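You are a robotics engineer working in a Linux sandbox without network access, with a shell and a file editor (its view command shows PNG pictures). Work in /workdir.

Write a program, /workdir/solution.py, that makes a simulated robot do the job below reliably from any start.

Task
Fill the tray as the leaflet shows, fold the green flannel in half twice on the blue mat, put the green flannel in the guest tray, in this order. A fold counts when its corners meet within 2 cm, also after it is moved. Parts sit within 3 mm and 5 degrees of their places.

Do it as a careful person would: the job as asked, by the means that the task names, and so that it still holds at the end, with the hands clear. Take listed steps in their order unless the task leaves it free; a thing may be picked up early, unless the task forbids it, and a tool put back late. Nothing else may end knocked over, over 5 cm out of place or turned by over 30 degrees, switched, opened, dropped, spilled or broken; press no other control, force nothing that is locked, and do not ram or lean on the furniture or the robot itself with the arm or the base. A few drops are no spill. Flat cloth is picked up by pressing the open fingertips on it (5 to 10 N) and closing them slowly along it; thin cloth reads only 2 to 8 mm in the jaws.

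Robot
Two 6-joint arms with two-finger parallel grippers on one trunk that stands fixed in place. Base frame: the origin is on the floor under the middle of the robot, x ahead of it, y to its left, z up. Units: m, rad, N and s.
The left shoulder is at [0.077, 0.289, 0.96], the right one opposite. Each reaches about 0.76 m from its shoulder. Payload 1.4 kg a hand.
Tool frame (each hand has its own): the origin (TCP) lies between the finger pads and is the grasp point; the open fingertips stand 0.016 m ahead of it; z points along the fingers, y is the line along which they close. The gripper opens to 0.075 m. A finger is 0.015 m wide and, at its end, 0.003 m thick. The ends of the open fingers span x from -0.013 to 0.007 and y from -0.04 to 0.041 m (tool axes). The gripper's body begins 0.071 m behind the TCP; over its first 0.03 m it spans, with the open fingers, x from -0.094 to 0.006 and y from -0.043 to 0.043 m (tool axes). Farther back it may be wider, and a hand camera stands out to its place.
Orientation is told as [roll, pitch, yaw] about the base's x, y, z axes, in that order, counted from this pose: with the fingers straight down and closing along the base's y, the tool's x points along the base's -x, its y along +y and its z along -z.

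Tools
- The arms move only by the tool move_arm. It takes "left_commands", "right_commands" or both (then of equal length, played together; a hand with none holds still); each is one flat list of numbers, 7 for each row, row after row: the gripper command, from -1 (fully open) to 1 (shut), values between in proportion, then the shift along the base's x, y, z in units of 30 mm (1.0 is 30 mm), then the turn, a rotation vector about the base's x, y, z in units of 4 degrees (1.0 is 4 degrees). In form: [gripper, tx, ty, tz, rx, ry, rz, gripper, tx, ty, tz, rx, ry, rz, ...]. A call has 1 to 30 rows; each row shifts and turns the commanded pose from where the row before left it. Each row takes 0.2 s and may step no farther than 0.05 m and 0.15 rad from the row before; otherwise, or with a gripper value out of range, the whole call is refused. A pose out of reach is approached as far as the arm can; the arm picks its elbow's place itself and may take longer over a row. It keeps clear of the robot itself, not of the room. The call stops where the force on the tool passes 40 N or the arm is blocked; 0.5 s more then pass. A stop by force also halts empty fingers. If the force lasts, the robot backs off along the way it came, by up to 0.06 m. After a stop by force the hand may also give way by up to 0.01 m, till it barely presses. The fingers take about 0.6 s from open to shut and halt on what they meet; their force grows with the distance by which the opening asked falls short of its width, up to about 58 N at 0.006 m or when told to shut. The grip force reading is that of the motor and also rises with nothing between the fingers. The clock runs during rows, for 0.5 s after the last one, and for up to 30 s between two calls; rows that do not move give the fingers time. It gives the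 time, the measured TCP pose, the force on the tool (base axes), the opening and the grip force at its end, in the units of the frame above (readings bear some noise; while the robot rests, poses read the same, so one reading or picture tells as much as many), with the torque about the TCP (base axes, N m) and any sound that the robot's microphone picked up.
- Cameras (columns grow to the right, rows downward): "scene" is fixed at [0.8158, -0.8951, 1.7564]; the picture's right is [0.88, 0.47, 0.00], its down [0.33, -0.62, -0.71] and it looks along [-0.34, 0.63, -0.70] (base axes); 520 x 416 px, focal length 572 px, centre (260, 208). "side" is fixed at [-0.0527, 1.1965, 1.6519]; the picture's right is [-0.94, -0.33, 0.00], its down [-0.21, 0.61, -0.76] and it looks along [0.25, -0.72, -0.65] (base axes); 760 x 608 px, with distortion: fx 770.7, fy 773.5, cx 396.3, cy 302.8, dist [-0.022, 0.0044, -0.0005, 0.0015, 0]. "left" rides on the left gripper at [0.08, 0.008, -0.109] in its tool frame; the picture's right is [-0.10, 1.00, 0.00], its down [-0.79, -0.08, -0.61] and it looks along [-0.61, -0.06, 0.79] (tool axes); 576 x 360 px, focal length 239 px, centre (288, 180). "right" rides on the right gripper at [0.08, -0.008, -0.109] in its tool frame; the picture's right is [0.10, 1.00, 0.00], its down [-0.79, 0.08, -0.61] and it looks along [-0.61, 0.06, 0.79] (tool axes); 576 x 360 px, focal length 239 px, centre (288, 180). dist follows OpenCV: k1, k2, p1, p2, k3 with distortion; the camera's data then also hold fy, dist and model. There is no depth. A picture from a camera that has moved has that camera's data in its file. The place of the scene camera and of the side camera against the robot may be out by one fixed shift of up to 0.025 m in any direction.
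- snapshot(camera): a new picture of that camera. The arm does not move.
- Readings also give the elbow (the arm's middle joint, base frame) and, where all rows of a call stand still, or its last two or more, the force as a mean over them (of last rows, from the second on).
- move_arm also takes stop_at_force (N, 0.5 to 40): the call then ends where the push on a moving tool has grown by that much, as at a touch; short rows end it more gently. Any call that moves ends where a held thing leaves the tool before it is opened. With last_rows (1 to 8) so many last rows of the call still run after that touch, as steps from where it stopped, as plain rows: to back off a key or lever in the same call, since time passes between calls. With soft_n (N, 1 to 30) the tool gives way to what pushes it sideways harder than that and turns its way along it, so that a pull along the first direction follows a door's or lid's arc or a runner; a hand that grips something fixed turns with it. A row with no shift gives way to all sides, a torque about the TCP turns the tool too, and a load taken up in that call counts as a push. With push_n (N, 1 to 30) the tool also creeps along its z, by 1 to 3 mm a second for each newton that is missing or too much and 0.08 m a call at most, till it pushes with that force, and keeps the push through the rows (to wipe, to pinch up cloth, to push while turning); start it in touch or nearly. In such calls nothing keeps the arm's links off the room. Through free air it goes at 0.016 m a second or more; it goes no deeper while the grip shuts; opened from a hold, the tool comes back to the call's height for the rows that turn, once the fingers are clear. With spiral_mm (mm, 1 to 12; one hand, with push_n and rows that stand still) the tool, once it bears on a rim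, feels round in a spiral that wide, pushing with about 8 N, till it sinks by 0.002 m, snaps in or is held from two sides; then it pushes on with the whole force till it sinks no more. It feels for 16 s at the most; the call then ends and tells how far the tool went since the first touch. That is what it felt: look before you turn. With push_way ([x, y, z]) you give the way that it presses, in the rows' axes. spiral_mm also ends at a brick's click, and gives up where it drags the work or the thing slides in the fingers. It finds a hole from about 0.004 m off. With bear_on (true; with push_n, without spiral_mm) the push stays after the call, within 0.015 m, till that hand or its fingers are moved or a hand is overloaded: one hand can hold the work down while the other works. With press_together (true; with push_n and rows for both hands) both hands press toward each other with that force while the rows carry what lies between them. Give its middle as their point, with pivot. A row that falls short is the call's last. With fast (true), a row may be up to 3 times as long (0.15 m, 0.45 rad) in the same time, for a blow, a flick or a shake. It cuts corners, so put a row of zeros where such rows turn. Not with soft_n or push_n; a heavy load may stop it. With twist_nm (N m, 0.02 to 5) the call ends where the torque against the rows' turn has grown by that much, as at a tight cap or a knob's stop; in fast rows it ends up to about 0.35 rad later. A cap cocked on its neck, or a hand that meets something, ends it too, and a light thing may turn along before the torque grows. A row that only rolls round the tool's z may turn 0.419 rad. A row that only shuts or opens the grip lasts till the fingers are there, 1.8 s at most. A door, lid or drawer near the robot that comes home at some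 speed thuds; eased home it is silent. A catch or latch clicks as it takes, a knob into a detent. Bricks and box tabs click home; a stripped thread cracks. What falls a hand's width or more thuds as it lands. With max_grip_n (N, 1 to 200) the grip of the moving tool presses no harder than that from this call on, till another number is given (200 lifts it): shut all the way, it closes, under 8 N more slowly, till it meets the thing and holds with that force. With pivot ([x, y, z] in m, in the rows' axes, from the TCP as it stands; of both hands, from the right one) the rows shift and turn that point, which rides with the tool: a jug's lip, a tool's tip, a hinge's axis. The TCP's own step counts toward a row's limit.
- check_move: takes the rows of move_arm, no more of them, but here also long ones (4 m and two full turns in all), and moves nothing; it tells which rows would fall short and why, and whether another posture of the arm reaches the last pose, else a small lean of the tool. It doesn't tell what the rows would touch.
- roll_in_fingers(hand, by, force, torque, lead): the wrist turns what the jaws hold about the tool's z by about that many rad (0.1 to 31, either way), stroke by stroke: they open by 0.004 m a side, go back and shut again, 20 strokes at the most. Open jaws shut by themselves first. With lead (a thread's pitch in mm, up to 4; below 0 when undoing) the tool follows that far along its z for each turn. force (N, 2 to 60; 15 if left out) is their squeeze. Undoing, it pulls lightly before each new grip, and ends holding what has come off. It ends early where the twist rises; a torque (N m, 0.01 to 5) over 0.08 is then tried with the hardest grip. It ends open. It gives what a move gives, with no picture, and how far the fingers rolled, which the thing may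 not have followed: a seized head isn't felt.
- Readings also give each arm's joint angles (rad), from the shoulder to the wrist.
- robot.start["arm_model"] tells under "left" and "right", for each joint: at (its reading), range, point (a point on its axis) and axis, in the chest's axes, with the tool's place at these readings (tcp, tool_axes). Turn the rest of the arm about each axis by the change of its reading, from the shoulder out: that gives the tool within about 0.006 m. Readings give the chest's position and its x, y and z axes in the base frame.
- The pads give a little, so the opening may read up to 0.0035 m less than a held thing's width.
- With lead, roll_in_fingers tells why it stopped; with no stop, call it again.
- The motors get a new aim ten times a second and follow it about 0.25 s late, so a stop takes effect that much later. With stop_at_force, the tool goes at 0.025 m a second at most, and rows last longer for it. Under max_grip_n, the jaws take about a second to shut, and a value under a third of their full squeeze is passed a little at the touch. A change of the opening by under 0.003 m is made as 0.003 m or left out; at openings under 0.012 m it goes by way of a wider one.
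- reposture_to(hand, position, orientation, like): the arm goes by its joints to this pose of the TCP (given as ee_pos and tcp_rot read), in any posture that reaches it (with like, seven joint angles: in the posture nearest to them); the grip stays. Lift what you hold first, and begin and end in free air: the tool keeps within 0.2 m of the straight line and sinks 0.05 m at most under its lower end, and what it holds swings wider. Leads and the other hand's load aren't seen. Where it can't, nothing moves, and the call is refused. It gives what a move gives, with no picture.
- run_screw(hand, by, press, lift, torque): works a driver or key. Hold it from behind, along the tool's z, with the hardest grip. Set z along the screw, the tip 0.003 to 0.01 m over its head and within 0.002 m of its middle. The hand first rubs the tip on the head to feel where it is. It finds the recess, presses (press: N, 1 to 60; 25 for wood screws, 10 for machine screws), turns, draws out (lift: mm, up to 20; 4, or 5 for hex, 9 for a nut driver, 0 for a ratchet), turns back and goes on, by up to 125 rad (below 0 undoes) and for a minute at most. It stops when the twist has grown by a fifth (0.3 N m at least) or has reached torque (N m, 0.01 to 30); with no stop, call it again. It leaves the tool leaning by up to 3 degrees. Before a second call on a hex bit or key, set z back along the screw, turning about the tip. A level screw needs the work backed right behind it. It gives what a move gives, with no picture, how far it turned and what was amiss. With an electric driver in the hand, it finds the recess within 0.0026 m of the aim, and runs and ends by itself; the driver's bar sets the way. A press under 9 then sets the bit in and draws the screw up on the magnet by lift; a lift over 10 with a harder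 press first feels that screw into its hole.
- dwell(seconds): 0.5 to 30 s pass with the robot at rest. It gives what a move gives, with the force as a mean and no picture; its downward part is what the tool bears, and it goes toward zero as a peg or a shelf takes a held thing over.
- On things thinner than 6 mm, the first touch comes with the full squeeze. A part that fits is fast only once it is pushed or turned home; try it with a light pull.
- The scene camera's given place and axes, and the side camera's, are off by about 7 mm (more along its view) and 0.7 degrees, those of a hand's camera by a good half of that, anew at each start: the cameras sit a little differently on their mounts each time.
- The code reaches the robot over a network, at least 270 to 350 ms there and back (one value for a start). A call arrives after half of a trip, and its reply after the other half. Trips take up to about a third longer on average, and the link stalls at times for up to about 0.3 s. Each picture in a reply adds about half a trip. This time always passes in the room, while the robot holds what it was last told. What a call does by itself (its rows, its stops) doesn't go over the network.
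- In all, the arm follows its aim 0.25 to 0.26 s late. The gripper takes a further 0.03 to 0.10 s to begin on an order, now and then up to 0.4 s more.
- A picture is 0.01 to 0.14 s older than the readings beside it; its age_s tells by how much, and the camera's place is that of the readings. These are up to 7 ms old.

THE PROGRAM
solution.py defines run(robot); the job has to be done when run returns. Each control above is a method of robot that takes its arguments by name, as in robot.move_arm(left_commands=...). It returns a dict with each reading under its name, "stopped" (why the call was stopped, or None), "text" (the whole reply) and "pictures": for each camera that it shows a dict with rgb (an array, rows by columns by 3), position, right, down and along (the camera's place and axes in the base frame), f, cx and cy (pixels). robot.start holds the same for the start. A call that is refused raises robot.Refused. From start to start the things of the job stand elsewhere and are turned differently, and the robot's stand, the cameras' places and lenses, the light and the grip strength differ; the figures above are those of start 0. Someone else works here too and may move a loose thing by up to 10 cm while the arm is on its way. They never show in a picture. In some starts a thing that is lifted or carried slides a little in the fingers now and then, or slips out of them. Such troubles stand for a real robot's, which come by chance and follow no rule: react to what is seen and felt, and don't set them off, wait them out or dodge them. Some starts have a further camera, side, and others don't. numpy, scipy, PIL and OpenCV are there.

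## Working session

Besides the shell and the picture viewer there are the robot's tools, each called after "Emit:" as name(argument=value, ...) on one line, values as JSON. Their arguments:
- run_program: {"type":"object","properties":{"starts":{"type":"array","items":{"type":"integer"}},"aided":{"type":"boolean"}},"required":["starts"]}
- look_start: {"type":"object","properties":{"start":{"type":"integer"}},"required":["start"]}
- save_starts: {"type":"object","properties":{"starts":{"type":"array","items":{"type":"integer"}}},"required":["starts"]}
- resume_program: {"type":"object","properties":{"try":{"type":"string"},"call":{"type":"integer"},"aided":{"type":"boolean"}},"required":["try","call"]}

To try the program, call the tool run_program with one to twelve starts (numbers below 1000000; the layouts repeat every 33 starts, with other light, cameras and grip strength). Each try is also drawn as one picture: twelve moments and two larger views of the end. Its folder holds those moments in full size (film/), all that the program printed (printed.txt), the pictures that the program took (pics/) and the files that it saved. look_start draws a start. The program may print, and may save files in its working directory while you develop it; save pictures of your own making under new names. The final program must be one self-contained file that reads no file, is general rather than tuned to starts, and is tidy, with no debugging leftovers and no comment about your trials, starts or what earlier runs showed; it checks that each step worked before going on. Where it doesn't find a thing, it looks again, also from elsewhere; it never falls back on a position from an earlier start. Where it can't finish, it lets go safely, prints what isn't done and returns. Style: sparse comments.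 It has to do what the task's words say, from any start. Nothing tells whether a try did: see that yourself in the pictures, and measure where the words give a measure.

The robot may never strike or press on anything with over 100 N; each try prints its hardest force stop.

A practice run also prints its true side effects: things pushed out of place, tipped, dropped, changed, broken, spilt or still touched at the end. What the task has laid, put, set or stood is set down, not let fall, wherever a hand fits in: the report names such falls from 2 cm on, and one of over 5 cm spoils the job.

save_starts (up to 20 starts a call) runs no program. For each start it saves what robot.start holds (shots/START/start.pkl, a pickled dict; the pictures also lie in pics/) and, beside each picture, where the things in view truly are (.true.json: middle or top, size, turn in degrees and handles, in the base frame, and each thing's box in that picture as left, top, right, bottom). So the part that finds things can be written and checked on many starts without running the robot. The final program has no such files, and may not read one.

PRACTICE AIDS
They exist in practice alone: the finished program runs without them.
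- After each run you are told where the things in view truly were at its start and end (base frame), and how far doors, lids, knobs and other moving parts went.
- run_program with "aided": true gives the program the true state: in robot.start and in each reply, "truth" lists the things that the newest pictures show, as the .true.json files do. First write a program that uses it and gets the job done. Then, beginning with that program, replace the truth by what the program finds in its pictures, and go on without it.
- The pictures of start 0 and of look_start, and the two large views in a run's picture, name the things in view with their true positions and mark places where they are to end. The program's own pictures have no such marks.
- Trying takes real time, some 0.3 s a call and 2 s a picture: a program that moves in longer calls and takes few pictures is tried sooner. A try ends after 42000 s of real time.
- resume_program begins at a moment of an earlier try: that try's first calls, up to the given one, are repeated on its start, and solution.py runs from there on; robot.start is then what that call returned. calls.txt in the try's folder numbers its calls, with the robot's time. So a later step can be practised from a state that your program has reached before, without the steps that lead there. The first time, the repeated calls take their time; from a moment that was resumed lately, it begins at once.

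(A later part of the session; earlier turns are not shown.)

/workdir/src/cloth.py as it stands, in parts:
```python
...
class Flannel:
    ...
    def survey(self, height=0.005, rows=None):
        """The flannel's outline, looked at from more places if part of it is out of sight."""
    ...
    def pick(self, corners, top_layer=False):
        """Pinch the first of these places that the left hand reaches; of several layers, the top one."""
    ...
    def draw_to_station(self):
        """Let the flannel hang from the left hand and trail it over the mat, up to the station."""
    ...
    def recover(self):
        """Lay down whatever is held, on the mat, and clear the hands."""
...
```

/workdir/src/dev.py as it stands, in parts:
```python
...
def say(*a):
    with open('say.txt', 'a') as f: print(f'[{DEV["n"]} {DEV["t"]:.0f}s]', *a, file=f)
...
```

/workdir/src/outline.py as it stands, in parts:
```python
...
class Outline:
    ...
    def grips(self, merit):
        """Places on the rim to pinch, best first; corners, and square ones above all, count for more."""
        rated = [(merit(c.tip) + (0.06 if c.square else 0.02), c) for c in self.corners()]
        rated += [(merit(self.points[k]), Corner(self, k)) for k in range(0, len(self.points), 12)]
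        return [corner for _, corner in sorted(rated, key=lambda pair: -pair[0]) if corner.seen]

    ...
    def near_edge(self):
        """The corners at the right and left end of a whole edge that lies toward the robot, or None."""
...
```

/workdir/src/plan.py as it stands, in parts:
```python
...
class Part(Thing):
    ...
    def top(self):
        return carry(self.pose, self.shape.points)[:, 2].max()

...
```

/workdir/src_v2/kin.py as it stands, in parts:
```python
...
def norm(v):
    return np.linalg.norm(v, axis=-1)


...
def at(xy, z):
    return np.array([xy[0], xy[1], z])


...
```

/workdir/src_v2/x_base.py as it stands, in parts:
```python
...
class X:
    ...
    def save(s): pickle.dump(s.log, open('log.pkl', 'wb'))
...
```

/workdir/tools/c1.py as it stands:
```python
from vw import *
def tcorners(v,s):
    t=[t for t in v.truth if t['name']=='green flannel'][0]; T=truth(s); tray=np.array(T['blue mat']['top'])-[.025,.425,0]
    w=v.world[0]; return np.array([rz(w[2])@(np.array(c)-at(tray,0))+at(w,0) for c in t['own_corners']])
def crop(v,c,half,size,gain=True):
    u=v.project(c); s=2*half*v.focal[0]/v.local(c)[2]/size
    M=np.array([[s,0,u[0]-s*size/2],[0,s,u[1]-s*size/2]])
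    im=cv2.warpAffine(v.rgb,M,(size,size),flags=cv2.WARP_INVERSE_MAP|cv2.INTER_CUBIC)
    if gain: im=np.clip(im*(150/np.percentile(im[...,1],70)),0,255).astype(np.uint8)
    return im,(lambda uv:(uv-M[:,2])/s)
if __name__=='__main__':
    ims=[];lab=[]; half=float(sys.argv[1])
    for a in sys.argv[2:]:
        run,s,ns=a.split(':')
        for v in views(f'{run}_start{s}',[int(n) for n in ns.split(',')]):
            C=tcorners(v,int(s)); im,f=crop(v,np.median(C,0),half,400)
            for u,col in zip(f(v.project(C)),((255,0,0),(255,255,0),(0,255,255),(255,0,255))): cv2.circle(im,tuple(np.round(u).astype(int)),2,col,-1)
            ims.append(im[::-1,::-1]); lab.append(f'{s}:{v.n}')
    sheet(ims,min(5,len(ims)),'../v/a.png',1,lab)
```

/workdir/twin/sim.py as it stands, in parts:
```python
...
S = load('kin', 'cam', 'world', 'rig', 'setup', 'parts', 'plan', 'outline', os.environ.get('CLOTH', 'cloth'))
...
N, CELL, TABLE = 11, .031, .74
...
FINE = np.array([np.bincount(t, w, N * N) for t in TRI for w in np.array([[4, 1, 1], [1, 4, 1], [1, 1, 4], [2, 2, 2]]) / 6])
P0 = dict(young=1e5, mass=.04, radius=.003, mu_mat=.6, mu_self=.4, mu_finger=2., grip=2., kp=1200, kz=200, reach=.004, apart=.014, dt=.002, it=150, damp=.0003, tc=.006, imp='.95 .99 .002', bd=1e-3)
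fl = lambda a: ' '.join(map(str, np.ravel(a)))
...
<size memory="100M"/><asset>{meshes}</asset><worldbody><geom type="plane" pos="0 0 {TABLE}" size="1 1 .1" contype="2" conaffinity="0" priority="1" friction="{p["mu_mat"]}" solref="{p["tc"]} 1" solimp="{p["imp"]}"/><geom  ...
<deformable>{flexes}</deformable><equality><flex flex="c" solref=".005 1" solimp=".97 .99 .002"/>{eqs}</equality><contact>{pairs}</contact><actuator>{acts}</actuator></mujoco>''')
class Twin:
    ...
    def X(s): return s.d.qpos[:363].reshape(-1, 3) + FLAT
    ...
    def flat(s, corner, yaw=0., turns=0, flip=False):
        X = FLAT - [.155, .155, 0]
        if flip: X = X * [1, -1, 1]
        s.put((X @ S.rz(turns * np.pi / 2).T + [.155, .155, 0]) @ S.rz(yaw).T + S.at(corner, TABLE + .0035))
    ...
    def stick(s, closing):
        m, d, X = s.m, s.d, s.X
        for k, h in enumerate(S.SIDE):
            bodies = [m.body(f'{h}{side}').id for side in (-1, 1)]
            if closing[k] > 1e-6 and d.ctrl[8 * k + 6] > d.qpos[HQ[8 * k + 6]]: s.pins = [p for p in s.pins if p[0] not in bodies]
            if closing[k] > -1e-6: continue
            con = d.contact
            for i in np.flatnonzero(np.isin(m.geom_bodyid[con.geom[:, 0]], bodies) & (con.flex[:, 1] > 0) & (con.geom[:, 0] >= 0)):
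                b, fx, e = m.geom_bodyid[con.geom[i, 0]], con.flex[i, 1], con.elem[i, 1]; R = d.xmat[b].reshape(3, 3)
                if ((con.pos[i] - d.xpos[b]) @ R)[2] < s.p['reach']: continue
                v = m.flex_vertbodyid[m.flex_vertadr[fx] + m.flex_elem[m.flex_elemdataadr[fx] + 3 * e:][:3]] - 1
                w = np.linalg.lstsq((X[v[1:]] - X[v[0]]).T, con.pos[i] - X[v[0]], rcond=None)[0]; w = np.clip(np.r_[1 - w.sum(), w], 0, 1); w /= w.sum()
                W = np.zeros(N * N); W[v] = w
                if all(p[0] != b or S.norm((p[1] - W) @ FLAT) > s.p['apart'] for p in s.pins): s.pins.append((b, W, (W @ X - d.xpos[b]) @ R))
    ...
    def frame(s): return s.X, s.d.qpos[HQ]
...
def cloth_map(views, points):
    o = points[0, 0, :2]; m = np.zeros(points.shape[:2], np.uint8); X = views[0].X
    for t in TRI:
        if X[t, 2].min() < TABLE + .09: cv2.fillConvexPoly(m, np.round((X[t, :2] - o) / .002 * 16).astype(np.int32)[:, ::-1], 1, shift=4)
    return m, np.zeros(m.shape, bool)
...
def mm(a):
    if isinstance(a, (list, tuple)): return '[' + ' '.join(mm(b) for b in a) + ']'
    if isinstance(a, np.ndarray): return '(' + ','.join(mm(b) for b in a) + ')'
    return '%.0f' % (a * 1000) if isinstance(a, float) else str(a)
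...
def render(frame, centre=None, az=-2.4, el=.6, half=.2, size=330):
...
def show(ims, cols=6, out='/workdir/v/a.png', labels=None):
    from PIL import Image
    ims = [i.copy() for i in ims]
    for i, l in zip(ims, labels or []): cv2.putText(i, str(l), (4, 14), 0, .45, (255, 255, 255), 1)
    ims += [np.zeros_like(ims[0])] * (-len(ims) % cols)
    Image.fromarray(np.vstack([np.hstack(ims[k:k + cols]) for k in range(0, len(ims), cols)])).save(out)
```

View /workdir/v/a.png

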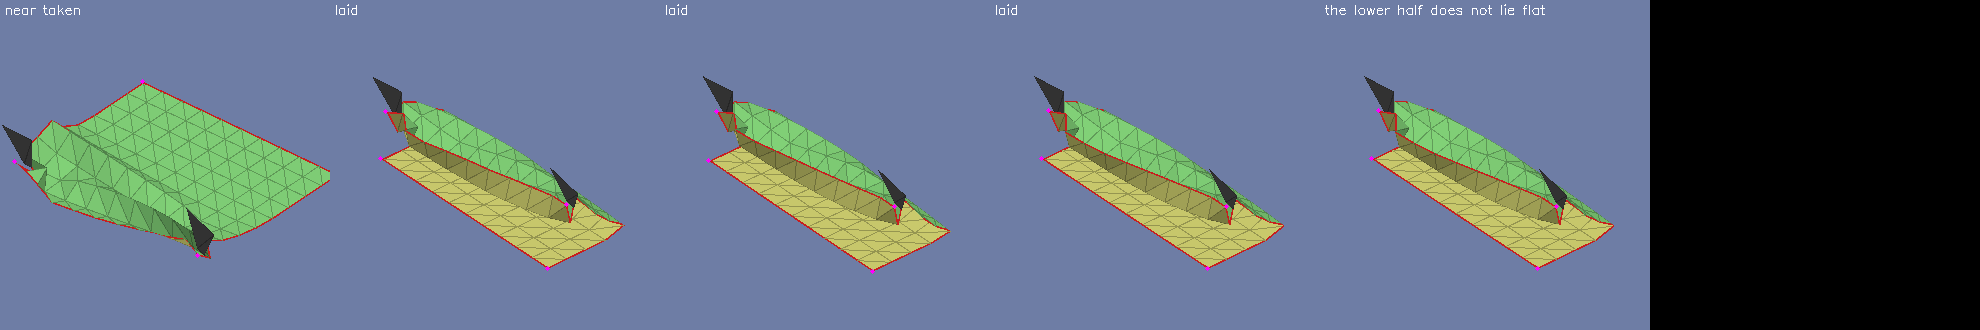

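```bash
cd /workdir/twin; python3 - <<'E'
s=open('sim.py').read()
s=s.replace("            con = d.contact\n","""            s.pins = [p for p in s.pins if p[0] not in bodies or S.norm(d.xpos[p[0]] + d.xmat[p[0]].reshape(3, 3) @ p[2] - p[1] @ X) < s.p['slip']]
            con = d.contact
""").replace("reach=.004,","reach=.0, slip=.004,")
s=s.replace("if X[t, 2].min() < TABLE + .09:","if X[t, 2].min() < TABLE + .045:")
open('sim.py','w').write(s)
E
cat > t4.py <<'E'
from sim import *
ims, labs = [], []
for young in map(float, sys.argv[1:]):
    tw = Twin(young=young); f = S.Flannel(tw.rig)
    for k in (0, 1):
        tw.flat(f.station + [.01, .01], turns=k); c = f.survey().near_edge()[1]; f.pick([c]); ims.append(render(tw.frame(), S.at(c.tip, TABLE + .02), half=.07, el=.3)); tw.film = []
        f.draw_to_station(); top = max(tw.film, key=lambda fr: fr[0][:, 2].min()); ims.append(render(top, el=.1, half=.24)); tw.film = None
        o = f.survey(); print(young, k, mm(np.ptp(o.points @ S.TRAIL_WAY)), o.area / .31 ** 2, 'hang', mm(np.ptp(top[0][:, 2])), time.process_time()); ims.append(render(tw.frame(), az=np.pi, el=1.5, half=.24)); labs += [young] * 3
show(ims, 6, os.environ['OUT'], labs)
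E
export OMP_NUM_THREADS=1; (OUT=/tmp/a.png python3 t4.py 3e3 2e4 & OUT=/tmp/b.png python3 t4.py 1e5 5e5; wait); cd ../tools; python3 o1.py 041:31:59,73 041:5:50,73 041:27:46 041:8:74; python3 - <<'E'
from PIL import Image
import numpy as np
a=[np.array(Image.open(p).convert('RGB')) for p in ('/tmp/a.png','/tmp/b.png')]
r=Image.open('/workdir/v/a.png').convert('RGB'); r=np.array(r); h=r.shape[0]//2
r=np.hstack([r[:h],r[h:,:r.shape[1]//2]]); r=np.array(Image.fromarray(r).resize((1980,int(r.shape[0]*1980/r.shape[1]))))
Image.fromarray(np.vstack(a+[r])).resize((1600,int((1320+r.shape[0])*1600/1980))).save('/workdir/v/a.png')
E
```

```text
3000.0 0 332 0.7096357960457855 hang 406 12.73646163
3000.0 1 349 0.7253277835587929 hang 376 20.209932964
20000.0 0 353 0.634672216441207 hang 407 30.838542642
20000.0 1 282 0.42680541103017683 hang 366 38.892605738
100000.0 0 437 1.0130280957336106 hang 408 11.239096754
100000.0 1 401 0.5624973985431841 hang 397 22.655500305
500000.0 0 434 1.0139854318418313 hang 414 33.018832439
500000.0 1 432 0.8375858480749219 hang 399 40.306428599
```

View /workdir/v/a.png

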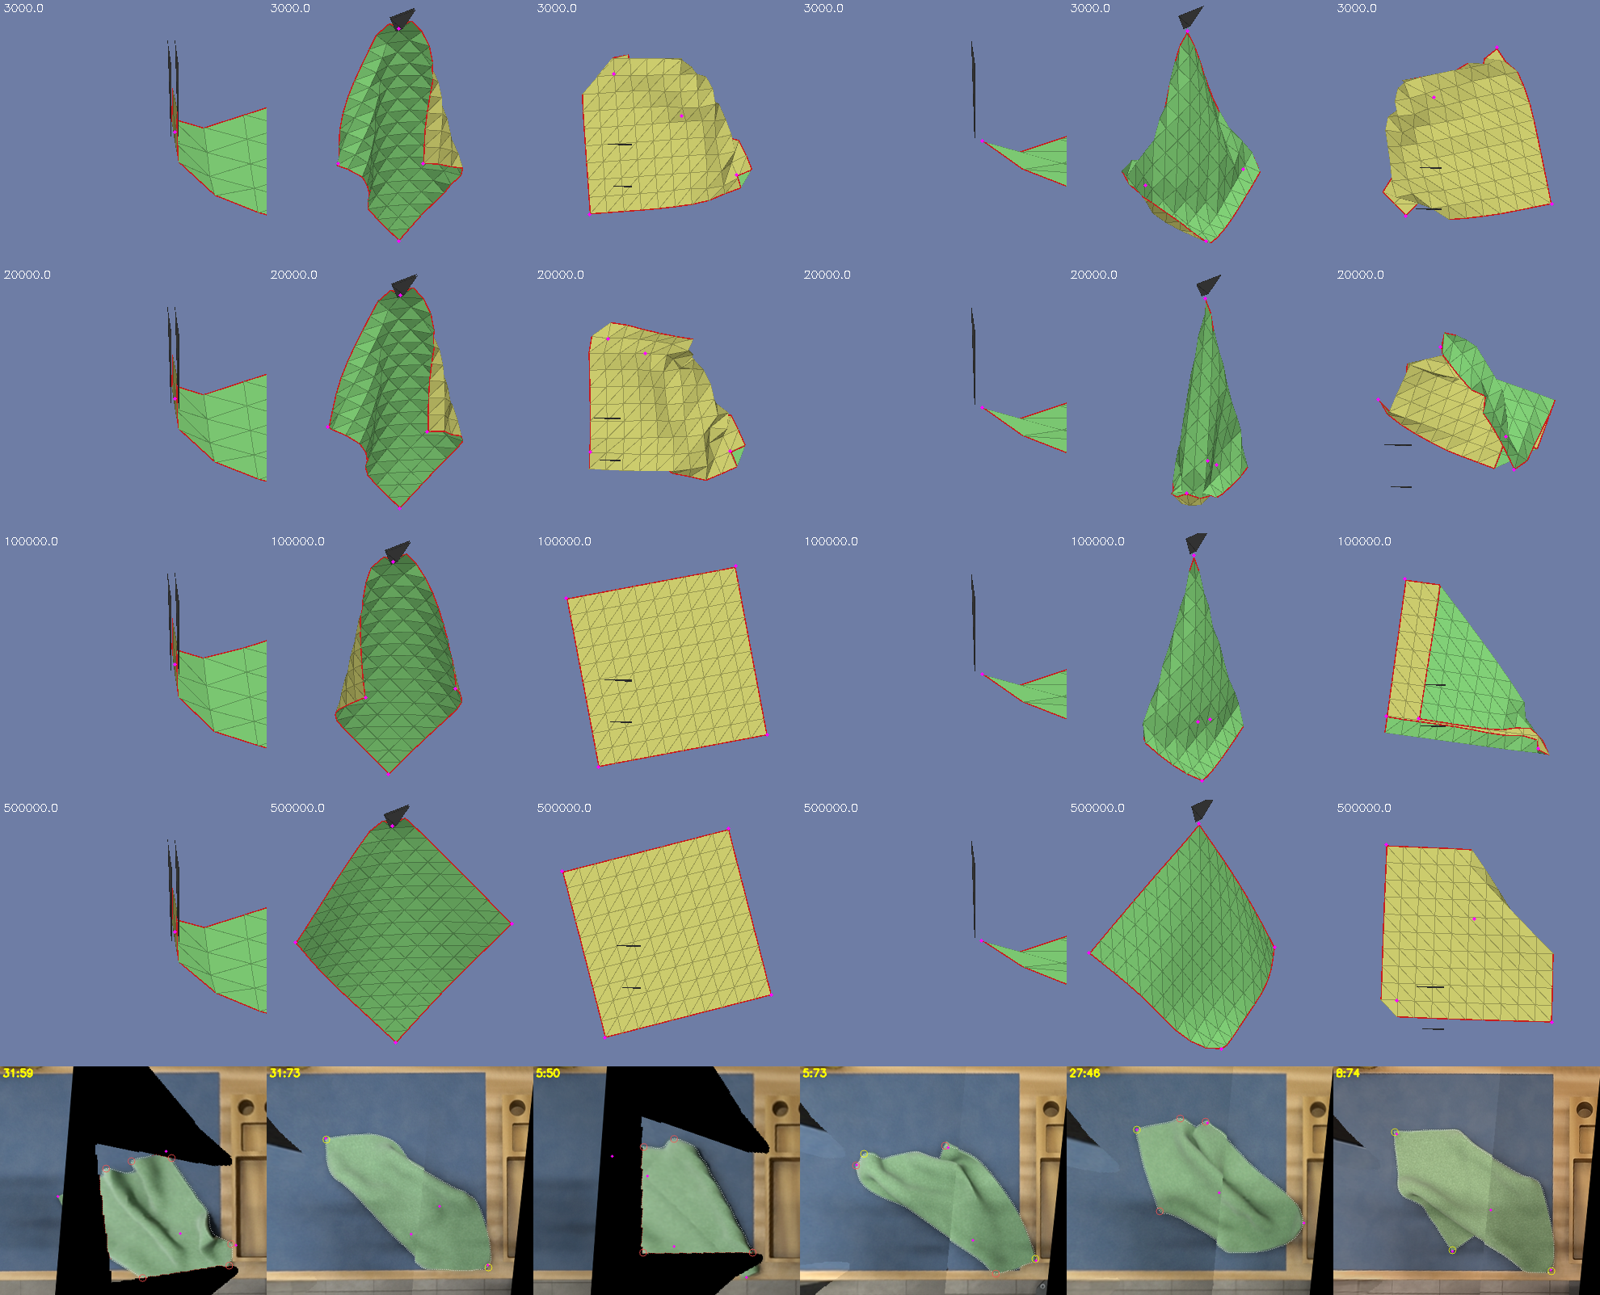

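```bash
cd /workdir && python3 - <<'E'
import re,glob
rows=[]
for f in sorted(glob.glob('runs/041_start*/say.txt')):
    last=None
    for l in open(f):
        if ' picked' in l:
            m=re.search(r'\| l (\d) \(([-\d]+),([-\d]+),([-\d]+)\) w([\d.]+)',l)
            last=m and (int(m[1]),round((int(m[2])**2+int(m[3])**2)**.5),float(m[5]),'top' in l)
        if '] kite' in l and last:
            b=l.split(); rows.append((*last,int(b[3]),int(b[4]),f.split('/')[1][9:],b[0][1:]))
for c in range(4):
    print(c,' '.join(f'd{r[1]}w{r[2]}{"t"*r[3]}:{r[4]}/{r[5]//10}' for r in sorted(rows) if r[0]==c))
E
```

```text
0 d1w4.7:435/54 d3w3.7:444/43 d12w3.6:430/46 d12w4.5t:429/48 d16w4.4:410/49 d29w2.9:389/56 d32w6.1t:353/40 d53w8.5:335/51
1 d1w3.7:414/45 d1w4.0:440/64 d1w4.5:401/60 d1w5.2:434/71 d2w4.1:396/76 d2w4.1:419/55 d2w4.7:422/57 d3w4.4:428/52 d3w5.5:423/52 d4w3.6:413/54 d4w5.4:433/57 d4w5.5:414/55 d4w6.6:403/49 d6w3.6:409/63 d7w5.5:434/61 d17w7.4:380/49 d18w4.3:422/54 d27w4.5t:334/67 d34w6.5t:352/54 d42w8.6t:332/46 d45w8.7t:339/53
2 d1w4.5:438/50 d3w3.2:390/47 d3w3.5:397/48 d7w4.2:416/57 d66w4.2:327/48 d67w3.7t:368/43 d94w8.1t:337/52 d99w4.4:369/54 d115w8.1t:325/49 d150w7.0t:245/40
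3 d0w6.7:384/59 d1w6.1:402/62 d2w3.3:389/52 d2w7.0:407/69 d2w7.6:408/60 d3w3.8:442/77 d3w5.0:416/68 d4w3.9:354/45 d4w4.4:431/61 d4w4.9:383/47 d4w7.2:415/60 d12w6.2:418/55 d14w6.2:432/75 d23w8.8t:357/55 d26w8.3t:348/51 d28w2.3t:415/50 d31w4.4:378/50 d33w7.6t:360/43 d35w2.8:393/53 d37w8.8t:377/65 d38w8.0t:321/44 d44w7.7t:360/54 d45w5.4t:366/57 d50w4.4t:370/61 d51w4.7t:330/56 d95w5.0t:358/56 d113w3.8t:323/47 d114w8.2t:187/29 d117w3.7t:338/41
```

```bash
cd /workdir/twin; sed -i 's/<flex flex="c" solref=".005 1" solimp=".97 .99 .002"\/>/<flex flex="c" solref="{p["etc"]} 1" solimp="{p["eimp"]}"\/>/; s/kz=200,/kz=200, etc=.005, eimp=".97 .99 .002",/' sim.py
cat > t4.py <<'E'
from sim import *
ims, labs = [], []
for arg in sys.argv[1:]:
    tw = Twin(**eval(f'dict({arg})')); f = S.Flannel(tw.rig); out = []
    for k in (0, 1):
        tw.flat(f.station + [.01, .01], turns=k); o = f.survey()
        for n in range(3):
            try:
                f.pick([c for c in o.grips(lambda p: p @ S.TRAIL_WAY if n else p @ [-1, 1])]); tw.film = []; f.draw_to_station(); top = max(tw.film, key=lambda fr: fr[0][:, 2].min()); tw.film = None
                o = f.survey(); out.append('%s/%.0f/h%s' % (mm(np.ptp(o.points @ S.TRAIL_WAY)), o.area / .31 ** 2 * 100, mm(np.ptp(top[0][:, 2]))))
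            except S.Trouble as e: out.append('x'); f.recover(); o = f.survey()
            ims.append(render(tw.frame(), az=np.pi, el=1.5, half=.24, size=260)); labs += [arg]
    print(arg, *out, '%.0f' % time.process_time())
show(ims, 6, os.environ['OUT'], labs)
E
cat > cat.py <<'E'
from PIL import Image
import numpy as np
Image.fromarray(np.vstack([np.array(Image.open(p).convert('RGB')) for p in ('/tmp/a.png','/tmp/b.png')])).save('/workdir/v/a.png')
E
export OMP_NUM_THREADS=1; (OUT=/tmp/a.png python3 t4.py "young=5e4,eimp='.9 .95 .001',damp=1e-4" "young=5e4,eimp='.9 .95 .001',etc=.01,damp=1e-4" "young=2e4,eimp='.9 .95 .001',etc=.01,damp=1e-4,mu_mat=.4" & OUT=/tmp/b.png python3 t4.py "young=1e5,eimp='.9 .95 .001',damp=1e-4" "young=1e5,eimp='.9 .95 .001',etc=.01,damp=1e-4" "young=1e5,mu_self=.8,mu_mat=1,eimp='.9 .95 .001',etc=.01,damp=1e-4"; wait); python3 cat.py
```

```text
young=1e5,eimp='.9 .95 .001',damp=1e-4 428/94/h408 395/99/h403 414/73/h398 433/101/h418 424/55/h336 437/75/h430 67
young=1e5,eimp='.9 .95 .001',etc=.01,damp=1e-4 398/99/h422 440/102/h421 397/99/h417 396/53/h413 408/57/h421 349/46/h427 158
young=1e5,mu_self=.8,mu_mat=1,eimp='.9 .95 .001',etc=.01,damp=1e-4 424/95/h425 400/84/h421 412/93/h409 388/48/h424 404/42/h413 370/49/h400 229
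young=5e4,eimp='.9 .95 .001',damp=1e-4 346/65/h413 319/69/h364 399/91/h386 416/69/h388 403/51/h409 377/45/h378 83
young=5e4,eimp='.9 .95 .001',etc=.01,damp=1e-4 351/62/h422 407/92/h382 402/75/h420 408/55/h413 399/57/h404 386/44/h394 169
young=2e4,eimp='.9 .95 .001',etc=.01,damp=1e-4,mu_mat=.4 365/77/h422 364/73/h377 351/74/h416 417/65/h371 328/34/h424 397/44/h403 258
```

```bash
cd /workdir && ls src tools && wc -l src/*.py
```

```text
src:
cam.py
cloth.py
dev.py
fill.py
kin.py
outline.py
p1.py
p2.py
parts.py
plan.py
q0.py
q1.py
q2.py
q3.py
rig.py
setup.py
world.py
x1.py
x2.py
x3.py
x3b.py
x4.py
x5.py
x6.py
x7.py
x_base.py
y0.py
y1.py
y2.py
y3.py
z0.py
z1.py
z2.py
z3.py
z4.py
z5.py
z6.py
z7.py
z8.py

tools:
c1.py
c2.py
c3.py
c4.py
c5.py
crop.py
env.py
f1.py
f2.py
f3.py
fake.py
fl.sh
g1.py
g2.py
g3.py
g4.py
k1.py
k2.py
kin0.py
lr.py
m1.py
m2.py
mock.py
n1.py
n2.py
n3.py
n4.py
o1.py
p1.py
p2.py
p3.py
p4.py
p5.py
p6.py
p7.py
p8.py
pv.py
r1.py
r10.py
r11.py
r12.py
r13.py
r2.py
r3.py
r4.py
r5.py
r6.py
r7.py
r8.py
r9.py
seq.py
sheet.py
short.py
t1.py
t10.py
t11.py
t12.py
t13.py
t2.py
t3.py
t4.py
t5.py
t6.py
t7.py
t8.py
t9.py
vw.py
   135 src/cam.py
   416 src/cloth.py
    58 src/dev.py
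   418 src/fill.py
   242 src/kin.py
   143 src/outline.py
    38 src/p1.py
    32 src/p2.py
   354 src/parts.py
   186 src/plan.py
    25 src/q0.py
     5 src/q1.py
    20 src/q2.py
    13 src/q3.py
   367 src/rig.py
    30 src/setup.py
   278 src/world.py
    16 src/x1.py
    40 src/x2.py
   180 src/x3.py
    18 src/x3b.py
    42 src/x4.py
    25 src/x5.py
    21 src/x6.py
    24 src/x7.py
    45 src/x_base.py
    62 src/y0.py
    43 src/y1.py
    23 src/y2.py
    34 src/y3.py
    35 src/z0.py
    42 src/z1.py
    20 src/z2.py
    25 src/z3.py
    40 src/z4.py
    45 src/z5.py
   147 src/z6.py
    24 src/z7.py
    61 src/z8.py
  3772 total
```

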